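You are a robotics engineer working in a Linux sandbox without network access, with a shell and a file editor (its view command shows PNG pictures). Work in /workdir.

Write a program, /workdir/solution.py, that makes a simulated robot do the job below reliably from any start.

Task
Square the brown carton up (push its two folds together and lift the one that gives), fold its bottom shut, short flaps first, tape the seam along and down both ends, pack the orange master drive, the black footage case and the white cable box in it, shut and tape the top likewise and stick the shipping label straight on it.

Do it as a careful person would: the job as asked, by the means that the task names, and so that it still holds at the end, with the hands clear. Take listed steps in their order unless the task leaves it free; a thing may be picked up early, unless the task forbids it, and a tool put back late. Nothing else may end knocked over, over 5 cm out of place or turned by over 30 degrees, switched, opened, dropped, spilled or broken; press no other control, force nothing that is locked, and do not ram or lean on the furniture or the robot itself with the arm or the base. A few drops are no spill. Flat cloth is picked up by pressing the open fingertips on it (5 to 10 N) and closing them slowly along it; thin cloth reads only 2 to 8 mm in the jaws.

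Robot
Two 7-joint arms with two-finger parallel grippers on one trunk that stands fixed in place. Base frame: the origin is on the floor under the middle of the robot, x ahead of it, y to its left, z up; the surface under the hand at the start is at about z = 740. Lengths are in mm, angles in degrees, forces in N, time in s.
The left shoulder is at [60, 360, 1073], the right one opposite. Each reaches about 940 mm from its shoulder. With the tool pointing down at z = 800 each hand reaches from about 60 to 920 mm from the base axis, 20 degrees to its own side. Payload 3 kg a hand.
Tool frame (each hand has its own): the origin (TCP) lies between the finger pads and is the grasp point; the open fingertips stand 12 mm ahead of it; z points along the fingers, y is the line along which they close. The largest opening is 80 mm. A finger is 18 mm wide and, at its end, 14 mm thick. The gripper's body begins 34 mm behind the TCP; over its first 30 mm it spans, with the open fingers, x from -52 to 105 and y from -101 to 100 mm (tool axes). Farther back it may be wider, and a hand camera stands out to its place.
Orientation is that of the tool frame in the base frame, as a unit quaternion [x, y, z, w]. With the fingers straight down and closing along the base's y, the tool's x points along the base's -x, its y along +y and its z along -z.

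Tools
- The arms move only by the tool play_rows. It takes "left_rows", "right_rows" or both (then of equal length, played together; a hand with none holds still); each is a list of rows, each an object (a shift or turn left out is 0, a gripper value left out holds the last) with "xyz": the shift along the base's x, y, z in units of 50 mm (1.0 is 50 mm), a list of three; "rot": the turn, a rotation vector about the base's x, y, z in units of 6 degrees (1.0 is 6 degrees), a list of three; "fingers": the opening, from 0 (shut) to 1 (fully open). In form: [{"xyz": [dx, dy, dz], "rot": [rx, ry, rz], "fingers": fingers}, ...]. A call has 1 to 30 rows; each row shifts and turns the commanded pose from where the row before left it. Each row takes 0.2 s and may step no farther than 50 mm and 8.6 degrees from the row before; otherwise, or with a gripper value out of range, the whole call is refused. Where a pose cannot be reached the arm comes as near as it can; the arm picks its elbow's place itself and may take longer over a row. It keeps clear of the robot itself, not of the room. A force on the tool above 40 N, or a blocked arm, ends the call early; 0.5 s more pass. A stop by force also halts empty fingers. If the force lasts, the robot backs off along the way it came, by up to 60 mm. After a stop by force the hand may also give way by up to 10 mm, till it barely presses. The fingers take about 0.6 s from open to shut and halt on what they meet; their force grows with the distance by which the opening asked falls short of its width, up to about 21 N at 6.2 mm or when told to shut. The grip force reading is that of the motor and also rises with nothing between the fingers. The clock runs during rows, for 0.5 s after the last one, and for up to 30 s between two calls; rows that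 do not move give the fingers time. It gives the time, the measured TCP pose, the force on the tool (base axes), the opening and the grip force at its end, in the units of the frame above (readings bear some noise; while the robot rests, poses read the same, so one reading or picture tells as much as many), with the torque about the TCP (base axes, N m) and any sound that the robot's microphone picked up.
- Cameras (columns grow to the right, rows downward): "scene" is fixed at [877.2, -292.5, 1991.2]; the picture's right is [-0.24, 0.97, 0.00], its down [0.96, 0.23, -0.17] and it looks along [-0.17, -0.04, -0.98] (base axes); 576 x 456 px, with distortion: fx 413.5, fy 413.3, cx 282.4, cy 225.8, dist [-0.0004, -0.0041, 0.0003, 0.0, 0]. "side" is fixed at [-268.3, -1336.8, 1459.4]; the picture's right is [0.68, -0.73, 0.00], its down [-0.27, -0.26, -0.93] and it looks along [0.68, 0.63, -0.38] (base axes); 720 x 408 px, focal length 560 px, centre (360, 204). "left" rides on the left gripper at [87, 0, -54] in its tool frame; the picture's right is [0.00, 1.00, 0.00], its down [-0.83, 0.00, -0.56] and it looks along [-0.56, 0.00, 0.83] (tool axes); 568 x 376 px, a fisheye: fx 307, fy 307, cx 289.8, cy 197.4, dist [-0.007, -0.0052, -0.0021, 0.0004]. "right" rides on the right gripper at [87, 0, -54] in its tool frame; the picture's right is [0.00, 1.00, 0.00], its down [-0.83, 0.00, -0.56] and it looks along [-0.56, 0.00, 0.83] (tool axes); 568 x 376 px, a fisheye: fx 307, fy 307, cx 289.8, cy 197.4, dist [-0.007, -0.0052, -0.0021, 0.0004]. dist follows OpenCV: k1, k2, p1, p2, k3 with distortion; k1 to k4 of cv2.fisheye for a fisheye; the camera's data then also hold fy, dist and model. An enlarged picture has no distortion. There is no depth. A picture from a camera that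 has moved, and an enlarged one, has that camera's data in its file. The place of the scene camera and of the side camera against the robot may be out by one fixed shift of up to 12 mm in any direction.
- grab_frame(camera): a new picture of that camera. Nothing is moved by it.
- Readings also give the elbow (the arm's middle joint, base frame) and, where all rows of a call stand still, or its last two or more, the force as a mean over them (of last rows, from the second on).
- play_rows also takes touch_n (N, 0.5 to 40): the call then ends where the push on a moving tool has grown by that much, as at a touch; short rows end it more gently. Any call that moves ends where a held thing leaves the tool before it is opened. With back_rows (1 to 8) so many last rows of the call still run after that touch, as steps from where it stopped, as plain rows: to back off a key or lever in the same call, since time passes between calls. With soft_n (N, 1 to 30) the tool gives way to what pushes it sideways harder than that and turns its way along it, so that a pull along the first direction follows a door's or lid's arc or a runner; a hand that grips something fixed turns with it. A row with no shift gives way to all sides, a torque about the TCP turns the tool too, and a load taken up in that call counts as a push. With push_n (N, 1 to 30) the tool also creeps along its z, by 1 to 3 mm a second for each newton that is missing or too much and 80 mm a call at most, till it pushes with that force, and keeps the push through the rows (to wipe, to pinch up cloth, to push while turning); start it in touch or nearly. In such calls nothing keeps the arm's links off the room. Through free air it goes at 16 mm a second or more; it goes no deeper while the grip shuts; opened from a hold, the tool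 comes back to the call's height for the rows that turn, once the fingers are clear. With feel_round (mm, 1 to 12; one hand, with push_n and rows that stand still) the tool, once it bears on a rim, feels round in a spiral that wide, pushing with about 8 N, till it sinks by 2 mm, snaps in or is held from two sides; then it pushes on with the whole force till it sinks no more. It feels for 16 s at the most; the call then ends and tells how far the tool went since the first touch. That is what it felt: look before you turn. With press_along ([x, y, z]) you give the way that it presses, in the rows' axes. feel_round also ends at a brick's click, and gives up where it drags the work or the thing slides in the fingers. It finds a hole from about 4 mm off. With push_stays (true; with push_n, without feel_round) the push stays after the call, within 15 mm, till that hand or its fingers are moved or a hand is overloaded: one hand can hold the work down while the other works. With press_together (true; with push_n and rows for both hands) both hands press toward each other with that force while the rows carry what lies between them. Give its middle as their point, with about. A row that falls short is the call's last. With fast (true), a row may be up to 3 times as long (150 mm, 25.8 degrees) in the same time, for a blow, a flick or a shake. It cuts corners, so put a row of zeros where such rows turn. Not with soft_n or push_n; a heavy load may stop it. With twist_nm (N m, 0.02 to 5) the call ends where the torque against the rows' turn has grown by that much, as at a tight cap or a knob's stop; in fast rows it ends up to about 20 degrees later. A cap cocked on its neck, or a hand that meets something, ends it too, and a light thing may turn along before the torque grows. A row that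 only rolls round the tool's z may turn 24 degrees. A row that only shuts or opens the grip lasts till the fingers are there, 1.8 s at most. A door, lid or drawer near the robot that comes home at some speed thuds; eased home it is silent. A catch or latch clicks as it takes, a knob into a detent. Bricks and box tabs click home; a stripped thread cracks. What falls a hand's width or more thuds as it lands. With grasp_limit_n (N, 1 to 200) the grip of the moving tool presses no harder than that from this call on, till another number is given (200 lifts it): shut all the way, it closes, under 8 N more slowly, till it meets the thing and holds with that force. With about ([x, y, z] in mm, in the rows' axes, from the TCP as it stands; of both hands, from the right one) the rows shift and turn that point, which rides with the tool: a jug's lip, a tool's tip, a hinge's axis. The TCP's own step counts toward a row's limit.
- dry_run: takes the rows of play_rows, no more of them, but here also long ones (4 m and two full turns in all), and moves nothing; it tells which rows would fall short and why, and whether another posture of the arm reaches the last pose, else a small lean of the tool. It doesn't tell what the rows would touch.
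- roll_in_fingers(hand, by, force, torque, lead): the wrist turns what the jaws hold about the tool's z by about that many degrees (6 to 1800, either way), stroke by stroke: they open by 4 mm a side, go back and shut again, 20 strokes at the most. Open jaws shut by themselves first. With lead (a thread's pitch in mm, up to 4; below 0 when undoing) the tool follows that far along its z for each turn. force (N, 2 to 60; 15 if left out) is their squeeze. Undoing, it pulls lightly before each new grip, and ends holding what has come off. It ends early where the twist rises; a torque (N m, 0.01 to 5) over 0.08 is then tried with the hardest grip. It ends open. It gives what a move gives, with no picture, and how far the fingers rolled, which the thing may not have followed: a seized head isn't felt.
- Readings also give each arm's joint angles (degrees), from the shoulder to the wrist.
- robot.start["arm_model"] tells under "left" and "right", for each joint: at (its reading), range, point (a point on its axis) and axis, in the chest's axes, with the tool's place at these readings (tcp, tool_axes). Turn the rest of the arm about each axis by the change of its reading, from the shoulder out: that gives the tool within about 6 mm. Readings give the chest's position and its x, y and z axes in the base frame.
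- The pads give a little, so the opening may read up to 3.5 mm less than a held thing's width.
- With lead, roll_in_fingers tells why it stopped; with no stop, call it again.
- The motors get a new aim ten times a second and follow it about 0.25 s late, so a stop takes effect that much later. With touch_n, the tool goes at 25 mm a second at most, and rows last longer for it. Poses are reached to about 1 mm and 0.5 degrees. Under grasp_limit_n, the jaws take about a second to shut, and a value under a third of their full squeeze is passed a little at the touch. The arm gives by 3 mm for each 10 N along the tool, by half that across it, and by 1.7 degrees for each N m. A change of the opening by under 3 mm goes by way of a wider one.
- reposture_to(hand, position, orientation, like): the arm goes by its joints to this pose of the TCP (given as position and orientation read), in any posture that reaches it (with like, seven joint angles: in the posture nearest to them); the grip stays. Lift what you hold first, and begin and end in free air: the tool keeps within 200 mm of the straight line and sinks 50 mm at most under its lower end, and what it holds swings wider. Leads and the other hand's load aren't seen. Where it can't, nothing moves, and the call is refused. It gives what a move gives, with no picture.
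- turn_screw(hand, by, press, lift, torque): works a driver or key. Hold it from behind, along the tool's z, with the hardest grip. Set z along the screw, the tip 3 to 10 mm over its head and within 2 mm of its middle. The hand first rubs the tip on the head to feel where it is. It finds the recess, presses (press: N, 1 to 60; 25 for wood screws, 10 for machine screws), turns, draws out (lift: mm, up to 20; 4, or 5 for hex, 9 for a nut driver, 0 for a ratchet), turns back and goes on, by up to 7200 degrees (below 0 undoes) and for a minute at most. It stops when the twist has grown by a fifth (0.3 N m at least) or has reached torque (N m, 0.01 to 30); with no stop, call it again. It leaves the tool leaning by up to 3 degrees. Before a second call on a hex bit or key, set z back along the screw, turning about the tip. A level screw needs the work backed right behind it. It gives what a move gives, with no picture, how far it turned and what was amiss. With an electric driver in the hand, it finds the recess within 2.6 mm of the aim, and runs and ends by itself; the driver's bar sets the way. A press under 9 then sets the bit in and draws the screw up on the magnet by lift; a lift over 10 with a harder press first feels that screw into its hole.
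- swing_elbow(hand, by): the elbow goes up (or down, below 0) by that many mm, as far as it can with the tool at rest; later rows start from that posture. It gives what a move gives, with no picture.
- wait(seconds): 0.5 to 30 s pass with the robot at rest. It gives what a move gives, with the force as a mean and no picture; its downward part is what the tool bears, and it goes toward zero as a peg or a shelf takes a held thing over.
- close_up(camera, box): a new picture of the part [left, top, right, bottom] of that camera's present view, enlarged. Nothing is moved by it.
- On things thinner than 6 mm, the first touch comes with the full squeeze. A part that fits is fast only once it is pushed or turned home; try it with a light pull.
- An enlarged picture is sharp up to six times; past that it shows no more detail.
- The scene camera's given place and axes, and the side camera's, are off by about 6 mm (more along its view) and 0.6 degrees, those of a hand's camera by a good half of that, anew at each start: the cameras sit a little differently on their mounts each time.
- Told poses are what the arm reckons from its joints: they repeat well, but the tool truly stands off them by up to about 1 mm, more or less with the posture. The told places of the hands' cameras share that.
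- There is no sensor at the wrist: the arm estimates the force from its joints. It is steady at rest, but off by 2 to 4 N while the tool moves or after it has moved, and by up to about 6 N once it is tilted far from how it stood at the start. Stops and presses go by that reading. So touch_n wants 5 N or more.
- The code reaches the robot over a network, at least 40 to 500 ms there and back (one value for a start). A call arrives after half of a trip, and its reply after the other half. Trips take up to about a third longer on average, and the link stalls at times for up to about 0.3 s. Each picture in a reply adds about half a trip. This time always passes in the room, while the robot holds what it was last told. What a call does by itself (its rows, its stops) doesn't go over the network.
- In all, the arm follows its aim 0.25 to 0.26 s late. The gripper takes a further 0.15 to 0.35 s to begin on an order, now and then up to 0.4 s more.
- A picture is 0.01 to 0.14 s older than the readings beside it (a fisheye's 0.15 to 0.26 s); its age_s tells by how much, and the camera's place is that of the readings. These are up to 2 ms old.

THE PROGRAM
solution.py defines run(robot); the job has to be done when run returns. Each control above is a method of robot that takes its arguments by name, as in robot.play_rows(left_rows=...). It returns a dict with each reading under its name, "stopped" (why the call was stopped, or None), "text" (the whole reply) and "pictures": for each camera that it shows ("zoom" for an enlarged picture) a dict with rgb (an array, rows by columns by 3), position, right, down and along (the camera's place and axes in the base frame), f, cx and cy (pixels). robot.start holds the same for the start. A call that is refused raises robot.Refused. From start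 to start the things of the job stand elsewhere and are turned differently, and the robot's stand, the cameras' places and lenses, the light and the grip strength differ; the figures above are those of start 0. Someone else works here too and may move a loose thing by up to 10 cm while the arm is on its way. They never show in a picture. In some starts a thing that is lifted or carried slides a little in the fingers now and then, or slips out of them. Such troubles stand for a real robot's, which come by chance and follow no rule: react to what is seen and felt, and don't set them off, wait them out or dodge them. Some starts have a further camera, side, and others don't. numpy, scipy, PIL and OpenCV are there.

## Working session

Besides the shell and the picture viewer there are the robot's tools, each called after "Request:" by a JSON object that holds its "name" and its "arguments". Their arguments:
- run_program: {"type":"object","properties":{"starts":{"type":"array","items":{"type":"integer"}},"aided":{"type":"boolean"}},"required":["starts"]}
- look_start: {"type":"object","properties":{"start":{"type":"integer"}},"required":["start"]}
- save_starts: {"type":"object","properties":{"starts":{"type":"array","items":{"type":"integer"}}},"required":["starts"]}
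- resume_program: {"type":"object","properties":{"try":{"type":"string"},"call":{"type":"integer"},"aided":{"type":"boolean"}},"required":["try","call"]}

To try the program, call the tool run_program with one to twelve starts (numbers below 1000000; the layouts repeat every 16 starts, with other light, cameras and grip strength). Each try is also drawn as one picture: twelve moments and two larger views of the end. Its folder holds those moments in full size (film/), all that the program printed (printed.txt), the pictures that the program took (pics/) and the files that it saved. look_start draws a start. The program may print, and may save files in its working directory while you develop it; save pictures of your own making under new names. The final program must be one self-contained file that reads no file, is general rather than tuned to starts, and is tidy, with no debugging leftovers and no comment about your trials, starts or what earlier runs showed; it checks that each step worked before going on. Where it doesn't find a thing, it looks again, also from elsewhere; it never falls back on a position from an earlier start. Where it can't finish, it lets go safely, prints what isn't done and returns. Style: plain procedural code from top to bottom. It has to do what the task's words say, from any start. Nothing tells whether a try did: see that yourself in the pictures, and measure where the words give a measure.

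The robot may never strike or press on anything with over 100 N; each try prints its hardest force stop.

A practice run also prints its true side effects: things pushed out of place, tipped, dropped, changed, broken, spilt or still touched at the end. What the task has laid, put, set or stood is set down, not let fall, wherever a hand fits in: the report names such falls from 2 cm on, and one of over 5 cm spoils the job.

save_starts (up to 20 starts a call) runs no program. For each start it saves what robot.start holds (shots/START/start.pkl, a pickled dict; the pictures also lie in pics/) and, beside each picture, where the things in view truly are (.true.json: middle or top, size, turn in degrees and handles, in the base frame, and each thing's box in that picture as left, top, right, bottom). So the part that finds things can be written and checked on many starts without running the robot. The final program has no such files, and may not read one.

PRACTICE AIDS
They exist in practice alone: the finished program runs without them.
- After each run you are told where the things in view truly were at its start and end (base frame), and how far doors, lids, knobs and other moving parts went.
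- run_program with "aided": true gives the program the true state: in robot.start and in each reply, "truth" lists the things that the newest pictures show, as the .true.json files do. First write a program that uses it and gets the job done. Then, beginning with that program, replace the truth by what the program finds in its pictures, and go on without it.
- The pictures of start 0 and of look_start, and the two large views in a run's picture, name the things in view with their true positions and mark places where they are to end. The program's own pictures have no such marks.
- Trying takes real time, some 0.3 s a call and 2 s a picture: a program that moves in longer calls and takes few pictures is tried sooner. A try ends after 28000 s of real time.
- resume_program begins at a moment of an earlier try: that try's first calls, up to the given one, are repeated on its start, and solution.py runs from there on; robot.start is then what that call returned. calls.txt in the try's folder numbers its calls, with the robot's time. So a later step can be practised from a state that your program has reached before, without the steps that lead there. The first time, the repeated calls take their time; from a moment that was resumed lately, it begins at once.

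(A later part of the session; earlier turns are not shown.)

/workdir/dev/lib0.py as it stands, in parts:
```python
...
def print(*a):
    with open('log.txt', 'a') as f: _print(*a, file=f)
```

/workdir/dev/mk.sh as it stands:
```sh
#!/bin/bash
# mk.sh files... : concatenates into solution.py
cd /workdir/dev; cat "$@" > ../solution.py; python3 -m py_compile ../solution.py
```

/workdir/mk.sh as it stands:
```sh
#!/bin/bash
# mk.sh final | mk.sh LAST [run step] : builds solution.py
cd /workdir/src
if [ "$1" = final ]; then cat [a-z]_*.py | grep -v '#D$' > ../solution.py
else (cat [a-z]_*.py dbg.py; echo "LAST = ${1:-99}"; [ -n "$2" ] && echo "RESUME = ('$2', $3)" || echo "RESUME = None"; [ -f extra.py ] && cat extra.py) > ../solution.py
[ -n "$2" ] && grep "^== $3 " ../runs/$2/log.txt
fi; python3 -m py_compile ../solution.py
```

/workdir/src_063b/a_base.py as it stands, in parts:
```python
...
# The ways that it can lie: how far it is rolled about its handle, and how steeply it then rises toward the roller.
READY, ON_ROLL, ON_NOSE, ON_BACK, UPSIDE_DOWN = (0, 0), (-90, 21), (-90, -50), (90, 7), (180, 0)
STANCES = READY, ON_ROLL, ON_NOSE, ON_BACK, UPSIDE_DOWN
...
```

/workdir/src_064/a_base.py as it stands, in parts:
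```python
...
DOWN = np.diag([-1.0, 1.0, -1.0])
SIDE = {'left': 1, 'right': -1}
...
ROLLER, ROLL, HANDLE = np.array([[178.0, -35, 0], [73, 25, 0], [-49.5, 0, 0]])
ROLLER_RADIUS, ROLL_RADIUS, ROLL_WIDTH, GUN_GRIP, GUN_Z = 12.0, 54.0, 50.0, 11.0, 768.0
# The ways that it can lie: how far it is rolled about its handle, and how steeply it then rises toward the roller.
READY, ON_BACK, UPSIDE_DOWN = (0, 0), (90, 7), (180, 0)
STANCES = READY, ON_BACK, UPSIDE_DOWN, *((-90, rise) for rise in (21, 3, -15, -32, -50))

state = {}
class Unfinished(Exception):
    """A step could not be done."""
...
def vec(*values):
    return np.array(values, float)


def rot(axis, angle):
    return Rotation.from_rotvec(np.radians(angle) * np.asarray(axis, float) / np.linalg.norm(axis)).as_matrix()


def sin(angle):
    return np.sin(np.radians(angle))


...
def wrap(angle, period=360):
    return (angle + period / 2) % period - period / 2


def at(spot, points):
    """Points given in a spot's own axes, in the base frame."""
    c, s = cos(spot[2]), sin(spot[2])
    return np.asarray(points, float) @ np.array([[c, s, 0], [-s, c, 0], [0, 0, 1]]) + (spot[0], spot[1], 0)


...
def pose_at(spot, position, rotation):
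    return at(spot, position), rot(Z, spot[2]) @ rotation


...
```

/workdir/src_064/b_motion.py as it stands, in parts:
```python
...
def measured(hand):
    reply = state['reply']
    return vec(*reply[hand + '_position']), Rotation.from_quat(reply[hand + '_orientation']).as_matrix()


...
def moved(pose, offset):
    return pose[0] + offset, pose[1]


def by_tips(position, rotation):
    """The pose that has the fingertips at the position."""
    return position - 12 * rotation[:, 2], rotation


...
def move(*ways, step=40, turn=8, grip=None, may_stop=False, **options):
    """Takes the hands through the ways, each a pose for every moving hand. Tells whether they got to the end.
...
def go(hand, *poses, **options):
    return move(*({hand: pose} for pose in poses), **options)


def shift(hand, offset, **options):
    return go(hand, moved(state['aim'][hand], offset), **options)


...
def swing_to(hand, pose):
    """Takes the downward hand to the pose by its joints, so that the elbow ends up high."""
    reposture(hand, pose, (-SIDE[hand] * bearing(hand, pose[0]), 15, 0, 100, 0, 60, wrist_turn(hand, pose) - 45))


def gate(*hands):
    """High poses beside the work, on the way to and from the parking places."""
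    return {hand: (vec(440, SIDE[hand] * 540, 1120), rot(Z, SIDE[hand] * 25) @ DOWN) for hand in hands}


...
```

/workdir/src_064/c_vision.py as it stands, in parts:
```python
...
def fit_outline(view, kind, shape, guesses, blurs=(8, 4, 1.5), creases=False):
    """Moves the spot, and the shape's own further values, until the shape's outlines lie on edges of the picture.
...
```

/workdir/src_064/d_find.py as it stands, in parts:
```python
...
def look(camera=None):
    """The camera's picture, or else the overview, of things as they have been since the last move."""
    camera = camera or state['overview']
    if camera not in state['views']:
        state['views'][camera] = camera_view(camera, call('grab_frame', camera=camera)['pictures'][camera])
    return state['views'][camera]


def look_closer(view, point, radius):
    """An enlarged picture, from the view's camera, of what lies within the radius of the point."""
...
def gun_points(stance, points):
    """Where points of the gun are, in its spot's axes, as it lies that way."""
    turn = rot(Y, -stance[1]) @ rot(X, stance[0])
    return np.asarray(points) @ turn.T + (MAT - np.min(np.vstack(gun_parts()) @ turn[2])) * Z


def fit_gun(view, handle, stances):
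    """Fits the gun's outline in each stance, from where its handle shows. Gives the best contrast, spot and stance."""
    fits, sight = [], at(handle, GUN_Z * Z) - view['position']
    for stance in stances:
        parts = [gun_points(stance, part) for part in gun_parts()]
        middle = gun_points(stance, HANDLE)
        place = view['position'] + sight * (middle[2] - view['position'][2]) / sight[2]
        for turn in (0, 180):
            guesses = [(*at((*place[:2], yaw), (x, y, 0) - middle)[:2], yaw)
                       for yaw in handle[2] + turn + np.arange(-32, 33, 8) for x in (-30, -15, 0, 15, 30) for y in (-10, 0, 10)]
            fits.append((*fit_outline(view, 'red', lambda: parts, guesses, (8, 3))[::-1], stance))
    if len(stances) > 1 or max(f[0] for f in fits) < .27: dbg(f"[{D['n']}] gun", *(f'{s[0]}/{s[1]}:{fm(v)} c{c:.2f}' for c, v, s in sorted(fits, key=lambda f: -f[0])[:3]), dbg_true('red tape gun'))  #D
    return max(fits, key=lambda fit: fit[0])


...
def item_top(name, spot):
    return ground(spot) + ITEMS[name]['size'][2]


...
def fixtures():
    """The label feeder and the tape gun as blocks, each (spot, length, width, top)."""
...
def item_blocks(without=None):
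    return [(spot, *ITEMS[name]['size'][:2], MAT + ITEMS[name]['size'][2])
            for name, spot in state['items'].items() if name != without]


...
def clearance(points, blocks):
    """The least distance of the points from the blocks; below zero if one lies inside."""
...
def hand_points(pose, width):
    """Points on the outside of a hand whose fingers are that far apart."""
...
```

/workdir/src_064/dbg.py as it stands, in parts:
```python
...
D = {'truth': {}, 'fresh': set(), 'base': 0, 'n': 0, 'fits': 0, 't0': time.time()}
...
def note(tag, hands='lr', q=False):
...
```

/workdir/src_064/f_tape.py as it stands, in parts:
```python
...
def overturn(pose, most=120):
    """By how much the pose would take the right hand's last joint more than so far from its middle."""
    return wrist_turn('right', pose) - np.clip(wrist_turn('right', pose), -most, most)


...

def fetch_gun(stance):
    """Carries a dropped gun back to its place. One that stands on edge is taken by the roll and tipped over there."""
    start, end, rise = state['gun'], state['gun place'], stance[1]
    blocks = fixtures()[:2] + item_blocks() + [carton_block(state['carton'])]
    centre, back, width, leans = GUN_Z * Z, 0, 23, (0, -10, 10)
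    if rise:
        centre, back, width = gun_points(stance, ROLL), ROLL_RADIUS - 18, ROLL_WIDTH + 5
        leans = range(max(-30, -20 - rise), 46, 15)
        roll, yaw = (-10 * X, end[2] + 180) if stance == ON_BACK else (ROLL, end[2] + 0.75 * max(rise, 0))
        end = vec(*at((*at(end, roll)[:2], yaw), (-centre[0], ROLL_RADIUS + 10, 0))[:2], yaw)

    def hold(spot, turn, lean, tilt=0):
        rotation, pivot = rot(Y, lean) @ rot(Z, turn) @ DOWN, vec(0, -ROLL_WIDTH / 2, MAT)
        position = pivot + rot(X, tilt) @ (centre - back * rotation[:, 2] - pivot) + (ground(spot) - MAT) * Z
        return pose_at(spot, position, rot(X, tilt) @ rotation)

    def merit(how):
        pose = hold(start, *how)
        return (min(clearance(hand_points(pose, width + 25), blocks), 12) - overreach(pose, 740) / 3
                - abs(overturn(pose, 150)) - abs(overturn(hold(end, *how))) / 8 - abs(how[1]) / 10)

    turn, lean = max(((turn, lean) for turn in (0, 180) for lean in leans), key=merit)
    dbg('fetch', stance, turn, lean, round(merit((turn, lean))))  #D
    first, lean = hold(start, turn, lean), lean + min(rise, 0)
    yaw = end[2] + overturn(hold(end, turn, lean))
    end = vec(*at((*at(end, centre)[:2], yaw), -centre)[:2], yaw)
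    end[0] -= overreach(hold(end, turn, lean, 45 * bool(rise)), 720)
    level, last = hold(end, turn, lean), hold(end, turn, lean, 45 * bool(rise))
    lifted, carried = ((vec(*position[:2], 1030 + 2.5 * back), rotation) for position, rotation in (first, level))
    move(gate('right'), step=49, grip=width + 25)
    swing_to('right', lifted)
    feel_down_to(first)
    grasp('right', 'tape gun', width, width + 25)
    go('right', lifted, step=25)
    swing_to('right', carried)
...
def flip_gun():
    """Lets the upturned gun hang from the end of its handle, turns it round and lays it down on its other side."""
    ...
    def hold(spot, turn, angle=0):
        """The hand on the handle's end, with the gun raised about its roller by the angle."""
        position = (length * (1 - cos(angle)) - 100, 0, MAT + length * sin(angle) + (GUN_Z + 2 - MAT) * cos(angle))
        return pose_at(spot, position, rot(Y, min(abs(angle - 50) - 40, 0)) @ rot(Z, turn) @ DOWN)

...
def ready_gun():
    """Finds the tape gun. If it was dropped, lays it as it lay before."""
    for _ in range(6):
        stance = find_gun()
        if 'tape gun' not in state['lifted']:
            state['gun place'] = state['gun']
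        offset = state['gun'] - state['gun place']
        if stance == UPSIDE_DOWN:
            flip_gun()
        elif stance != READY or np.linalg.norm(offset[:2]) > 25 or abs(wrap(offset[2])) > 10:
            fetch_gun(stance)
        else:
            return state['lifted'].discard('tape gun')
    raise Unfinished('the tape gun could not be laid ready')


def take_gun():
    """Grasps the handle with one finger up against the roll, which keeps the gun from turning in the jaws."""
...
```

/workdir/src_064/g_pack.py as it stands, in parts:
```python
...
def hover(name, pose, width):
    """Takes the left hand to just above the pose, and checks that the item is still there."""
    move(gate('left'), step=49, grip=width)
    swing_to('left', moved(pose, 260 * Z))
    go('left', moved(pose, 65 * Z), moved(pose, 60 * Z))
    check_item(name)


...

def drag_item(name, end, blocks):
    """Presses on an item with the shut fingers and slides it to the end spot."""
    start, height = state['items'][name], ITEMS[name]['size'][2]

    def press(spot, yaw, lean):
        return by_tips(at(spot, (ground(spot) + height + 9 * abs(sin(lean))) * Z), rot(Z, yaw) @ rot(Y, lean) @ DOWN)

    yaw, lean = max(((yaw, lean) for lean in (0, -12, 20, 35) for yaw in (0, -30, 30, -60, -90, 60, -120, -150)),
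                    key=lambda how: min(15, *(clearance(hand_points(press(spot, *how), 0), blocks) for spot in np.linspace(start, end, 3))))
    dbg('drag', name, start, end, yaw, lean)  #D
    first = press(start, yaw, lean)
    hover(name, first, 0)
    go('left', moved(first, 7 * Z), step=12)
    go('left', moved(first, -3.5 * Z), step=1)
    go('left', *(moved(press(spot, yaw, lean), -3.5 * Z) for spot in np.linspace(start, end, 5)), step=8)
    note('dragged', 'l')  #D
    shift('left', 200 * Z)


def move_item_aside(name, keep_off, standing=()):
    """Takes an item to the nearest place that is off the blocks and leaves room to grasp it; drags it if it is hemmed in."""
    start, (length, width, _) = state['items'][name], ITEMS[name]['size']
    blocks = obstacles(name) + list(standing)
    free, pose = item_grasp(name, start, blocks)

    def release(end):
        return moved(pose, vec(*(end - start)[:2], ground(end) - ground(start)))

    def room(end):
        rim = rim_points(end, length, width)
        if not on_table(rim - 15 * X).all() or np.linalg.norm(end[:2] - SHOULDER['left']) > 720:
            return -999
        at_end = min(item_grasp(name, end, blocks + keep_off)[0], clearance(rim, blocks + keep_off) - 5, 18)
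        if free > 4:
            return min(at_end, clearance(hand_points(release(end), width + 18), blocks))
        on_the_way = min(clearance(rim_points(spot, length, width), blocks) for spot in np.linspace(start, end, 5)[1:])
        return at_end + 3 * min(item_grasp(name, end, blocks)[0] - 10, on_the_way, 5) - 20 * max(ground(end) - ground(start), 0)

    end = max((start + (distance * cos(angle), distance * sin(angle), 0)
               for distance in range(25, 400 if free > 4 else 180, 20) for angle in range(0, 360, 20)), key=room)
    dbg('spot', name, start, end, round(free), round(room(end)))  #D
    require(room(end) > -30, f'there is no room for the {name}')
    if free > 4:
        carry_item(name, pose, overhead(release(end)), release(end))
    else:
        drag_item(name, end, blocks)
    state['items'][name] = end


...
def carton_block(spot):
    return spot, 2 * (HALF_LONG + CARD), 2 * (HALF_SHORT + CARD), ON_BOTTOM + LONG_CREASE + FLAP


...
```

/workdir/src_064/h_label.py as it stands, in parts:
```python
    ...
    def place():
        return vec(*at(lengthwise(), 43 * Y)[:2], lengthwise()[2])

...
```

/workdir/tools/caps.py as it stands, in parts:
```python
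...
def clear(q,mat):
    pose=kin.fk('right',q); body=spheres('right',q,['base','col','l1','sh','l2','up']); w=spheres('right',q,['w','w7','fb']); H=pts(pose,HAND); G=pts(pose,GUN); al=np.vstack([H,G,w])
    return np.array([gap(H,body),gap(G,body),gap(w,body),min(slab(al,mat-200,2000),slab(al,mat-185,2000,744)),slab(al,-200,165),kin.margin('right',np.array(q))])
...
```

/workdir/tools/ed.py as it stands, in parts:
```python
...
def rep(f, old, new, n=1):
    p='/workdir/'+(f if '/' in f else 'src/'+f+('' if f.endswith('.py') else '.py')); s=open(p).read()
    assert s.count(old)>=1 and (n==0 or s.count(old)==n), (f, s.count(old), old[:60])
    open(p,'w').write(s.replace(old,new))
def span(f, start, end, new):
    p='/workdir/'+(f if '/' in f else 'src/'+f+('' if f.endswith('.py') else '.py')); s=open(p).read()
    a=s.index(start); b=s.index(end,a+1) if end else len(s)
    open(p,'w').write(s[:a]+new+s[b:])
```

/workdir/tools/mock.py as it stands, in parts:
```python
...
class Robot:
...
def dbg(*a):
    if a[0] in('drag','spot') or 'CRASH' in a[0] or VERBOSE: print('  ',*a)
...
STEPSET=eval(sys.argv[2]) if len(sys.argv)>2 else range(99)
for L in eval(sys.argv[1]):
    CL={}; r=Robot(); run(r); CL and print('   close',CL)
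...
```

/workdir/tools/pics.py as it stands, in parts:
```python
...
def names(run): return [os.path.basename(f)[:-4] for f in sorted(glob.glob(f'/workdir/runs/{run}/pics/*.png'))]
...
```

View /workdir/pics/m.png

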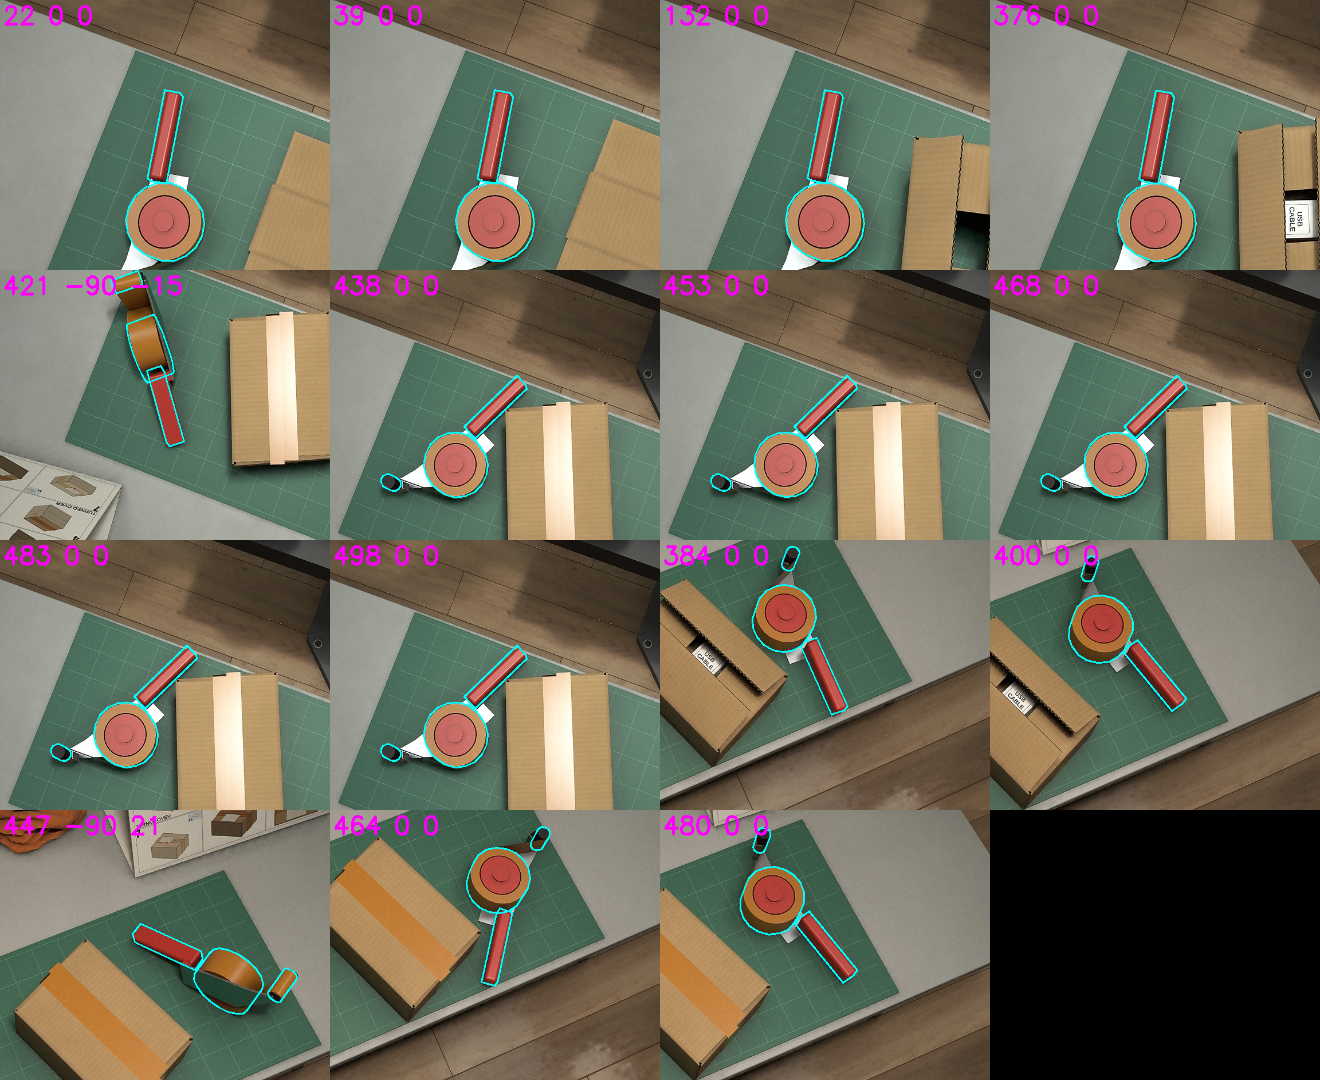

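```bash
cd /workdir && PYTHONPATH=tools:$PYTHONPATH python3 - <<'E'
from ed import *
span('g_pack','def drag_item','def move_item_aside','')
rep('g_pack','''        drag_item(name, end, blocks)
''','''        way = pressing('left', [at(spot, item_top(name, spot) * Z) for spot in np.linspace(start, end, 5)], blocks)
        dbg('drag', name, start, end)  #D
        hover(name, way[0], 0)
        drag('left', way)
''')
open('src/d_find.py','a').write('''

def pressing(hand, points, blocks):
    """Poses that have the shut fingertips on the points, turned and leaning so that the hand clears the blocks."""
    ways = [[by_tips(point + 9 * abs(sin(lean)) * Z, rot(Z, SIDE[hand] * yaw) @ rot(Y, lean) @ DOWN) for point in points]
            for lean in (0, -12, 20, 35) for yaw in (0, -30, 30, -60, -90, 60, -120, -150)]
    return max(ways, key=lambda way: min(15, *(clearance(hand_points(pose, 0), blocks) for pose in way)))


def drag(hand, way):
    """Presses on a thing and slides it along the way."""
    go(hand, moved(way[0], 7 * Z), step=12)
    go(hand, moved(way[0], -3.5 * Z), step=1)
    go(hand, *(moved(pose, -3.5 * Z) for pose in way), step=8)
    note('dragged', hand[0])  #D
    shift(hand, 200 * Z)
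''')
rep('f_tape','''    start, end, rise = state['gun'], state['gun place'], stance[1]
    blocks = fixtures()[:2] + item_blocks() + [carton_block(state['carton'])]
    centre, back, width, leans = GUN_Z * Z, 0, 23, (0, -10, 10)
''','''    start, place, rise = state['gun'], state['gun place'], stance[1]
    end, centre, back, width, leans = place, GUN_Z * Z, 0, 23, (0, -10, 10)
''')
rep('f_tape','''(-10 * X, end[2] + 180) if stance == ON_BACK else (ROLL, end[2] + 0.75 * max(rise, 0))
        end = vec(*at((*at(end, roll)[:2], yaw)''','''(-10 * X, place[2] + 180) if stance == ON_BACK else (ROLL, place[2] + 0.75 * max(rise, 0))
        end = vec(*at((*at(place, roll)[:2], yaw)''')
rep('f_tape','''    yaw = end[2] + overturn(hold(end, turn, lean))
    end = vec(*at((*at(end, centre)[:2], yaw), -centre)[:2], yaw)
''','''    swing = overturn(hold(end, turn, lean))
    end = place + rot(Z, swing) @ (end - place) + (0, 0, swing)
''')
rep('f_tape','def fetch_gun(stance):','''def drag_gun(blocks):
    """Slides the flat-lying gun away from the carton by its hub."""
    hub = at(state['gun'], ROLL + (GUN_Z + ROLL_WIDTH / 2) * Z)
    away = vec(*(hub - state['carton'])[:2], 0) / np.linalg.norm((hub - state['carton'])[:2])
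    way = pressing('right', [hub - 24 * away, hub + 50 * away], blocks)
    move(gate('right'), step=49, grip=0)
    swing_to('right', moved(way[0], 260 * Z))
    drag('right', way)


def fetch_gun(stance, blocks):''')
span('f_tape',"        offset = state['gun'] - state['gun place']\n","    raise Unfinished('the tape gun could not","""        offset = state['gun'] - state['gun place']
        blocks = fixtures()[:2] + item_blocks() + [carton_block(state['carton'])]
        if stance == READY and np.linalg.norm(offset[:2]) < 25 and abs(wrap(offset[2])) < 10:
            return state['lifted'].discard('tape gun')
        if not stance[1] and clearance(hand_points(pose_at(state['gun'], GUN_Z * Z, DOWN), 48), blocks[-1:]) < 8:
            drag_gun(stance, blocks)
        elif stance == UPSIDE_DOWN:
            flip_gun()
        else:
            fetch_gun(stance, blocks)
""")
rep('f_tape','def drag_gun(blocks)','def drag_gun(stance, blocks)')
rep('f_tape',"hub = at(state['gun'], ROLL + (GUN_Z + ROLL_WIDTH / 2) * Z)","hub = at(state['gun'], gun_points(stance, ROLL) + ROLL_WIDTH / 2 * Z)")
rep('d_find','''            fits.append((*fit_outline(view, 'red', lambda: parts, guesses, (8, 3))[::-1], stance))
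''','''            spot, contrast = fit_outline(view, 'red', lambda: parts, guesses, (8, 3))
            if stance not in PROPPED or clearance(at(spot, [middle, *parts[0]]), [carton_block(state['carton'])]) < 15:
                fits.append((contrast, spot, stance))
''')
rep('a_base','''STANCES = READY, ON_BACK, UPSIDE_DOWN, *((-90, rise) for rise in (21, 3, -15, -32, -50))''','''PROPPED = (-90, 3), (-90, -15), (-90, -32)
STANCES = READY, ON_ROLL, ON_NOSE, ON_BACK, UPSIDE_DOWN, *PROPPED''')
rep('a_base','READY, ON_BACK, UPSIDE_DOWN = (0, 0), (90, 7), (180, 0)','READY, ON_ROLL, ON_NOSE, ON_BACK, UPSIDE_DOWN = (0, 0), (-90, 21), (-90, -50), (90, 7), (180, 0)')
E
cat > src/extra.py <<'E'
import random, sys
_call = call
DROPS = {4: ['out', 'out', 'back'], 10: ['out', 'out', 'back']}
_step = dbg_step
def dbg_step(n, name): D['step'] = n; return _step(n, name)
def call(control, **a):
    f = sys._getframe(); names = []
    while f: names.append(f.f_code.co_name); f = f.f_back
    todo = DROPS.get(D.get('step'), [])
    if control == 'play_rows' and todo and 'roller' in names:
        rows = a['right_rows']; far = sum(np.linalg.norm(r['xyz']) for r in rows) * 50 / len(rows) > 15; dy = sum(r['xyz'][1] for r in rows) * 50
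        if far and ((todo[0] == 'out' and dy > 100) or (todo[0] == 'back' and dy < -80)):
            k = random.Random(os.urandom(8)).randint(5, len(rows) - 4) if todo.pop(0) == 'out' else random.Random(os.urandom(8)).randint(len(rows) - 7, len(rows) - 1)
            r = _call('play_rows', right_rows=rows[:k] + [dict(x, fingers=0.6) for x in (rows[k:] + [{}, {}])[:3]])
            state['aim']['right'] = measured('right'); note(f'FORCED {k}/{len(rows)}', 'r')
            raise Unfinished('forced drop')
    return _call(control, **a)
_succeeds = succeeds
def succeeds(name, step, *a):
    while True:
        n = len(DROPS.get(D.get('step'), []))
        ok = _succeeds(name, step, *a)
        if ok or n == len(DROPS.get(D.get('step'), [])): return ok
        if not _succeeds('let go', let_go): return False
        v = look(); cv2.imwrite(f"drop{D['n']:03d}.jpg", look_closer(v, vec(*state['carton'][:2], 780) + (0, -120, 0), 400)['rgb'][..., ::-1])
E
./mk.sh 10; cat > /tmp/t.py <<'E'
import sys; sys.argv=['x','[3]','[4]']
src=open('/workdir/tools/mock.py').read().replace("for L in eval","_c2=Robot.play_rows\ndef pr(s,**k):\n    r=k.get('right_rows',[])\n    if r and 'right' in state['held']: print(len(r), round(sum(np.linalg.norm(x.get('xyz',0)) for x in r)*50/len(r)), round(sum(x.get('xyz',[0,0])[1] for x in r)*50), end=' | ')\n    return _c2(s,**k)\nRobot.play_rows=pr\nDROPS.clear()\nfor L in eval")
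exec(src)
E
python3 /tmp/t.py
```

```text
3 work [ 595.  -190.    17.6] pack [ 570. -165.   32.] 732
13 25 -1 | 30 13 298 | 7 19 16 | 14 3 -8 | 7 3 -2 | 8 3 -2 | 8 3 -3 | 15 4 9 | 30 4 -28 | 2 4 -2 | 15 3 0 | 11 4 -11 | 30 4 -30 | 4 4 -4 | 11 9 -25 | 22 9 -25 | 8 0 0 | 10 4 0 | 13 9 11 | 5 9 9 | 3 7 5 | 3 8 6 | 12 6 -17 | 14 27 -158 | 8 27 0 | 5 9 0 | 10 1 0 | 1 0 0 | Done: the carton is packed, taped and labelled.
sim time 179
```

```bash
cd /workdir && sed -i 's/len(rows) > 15/len(rows) > 10.5/' src/extra.py && cp src/extra.py dev/extra_forced.py && ./mk.sh 10
```

```text
(no output)
```

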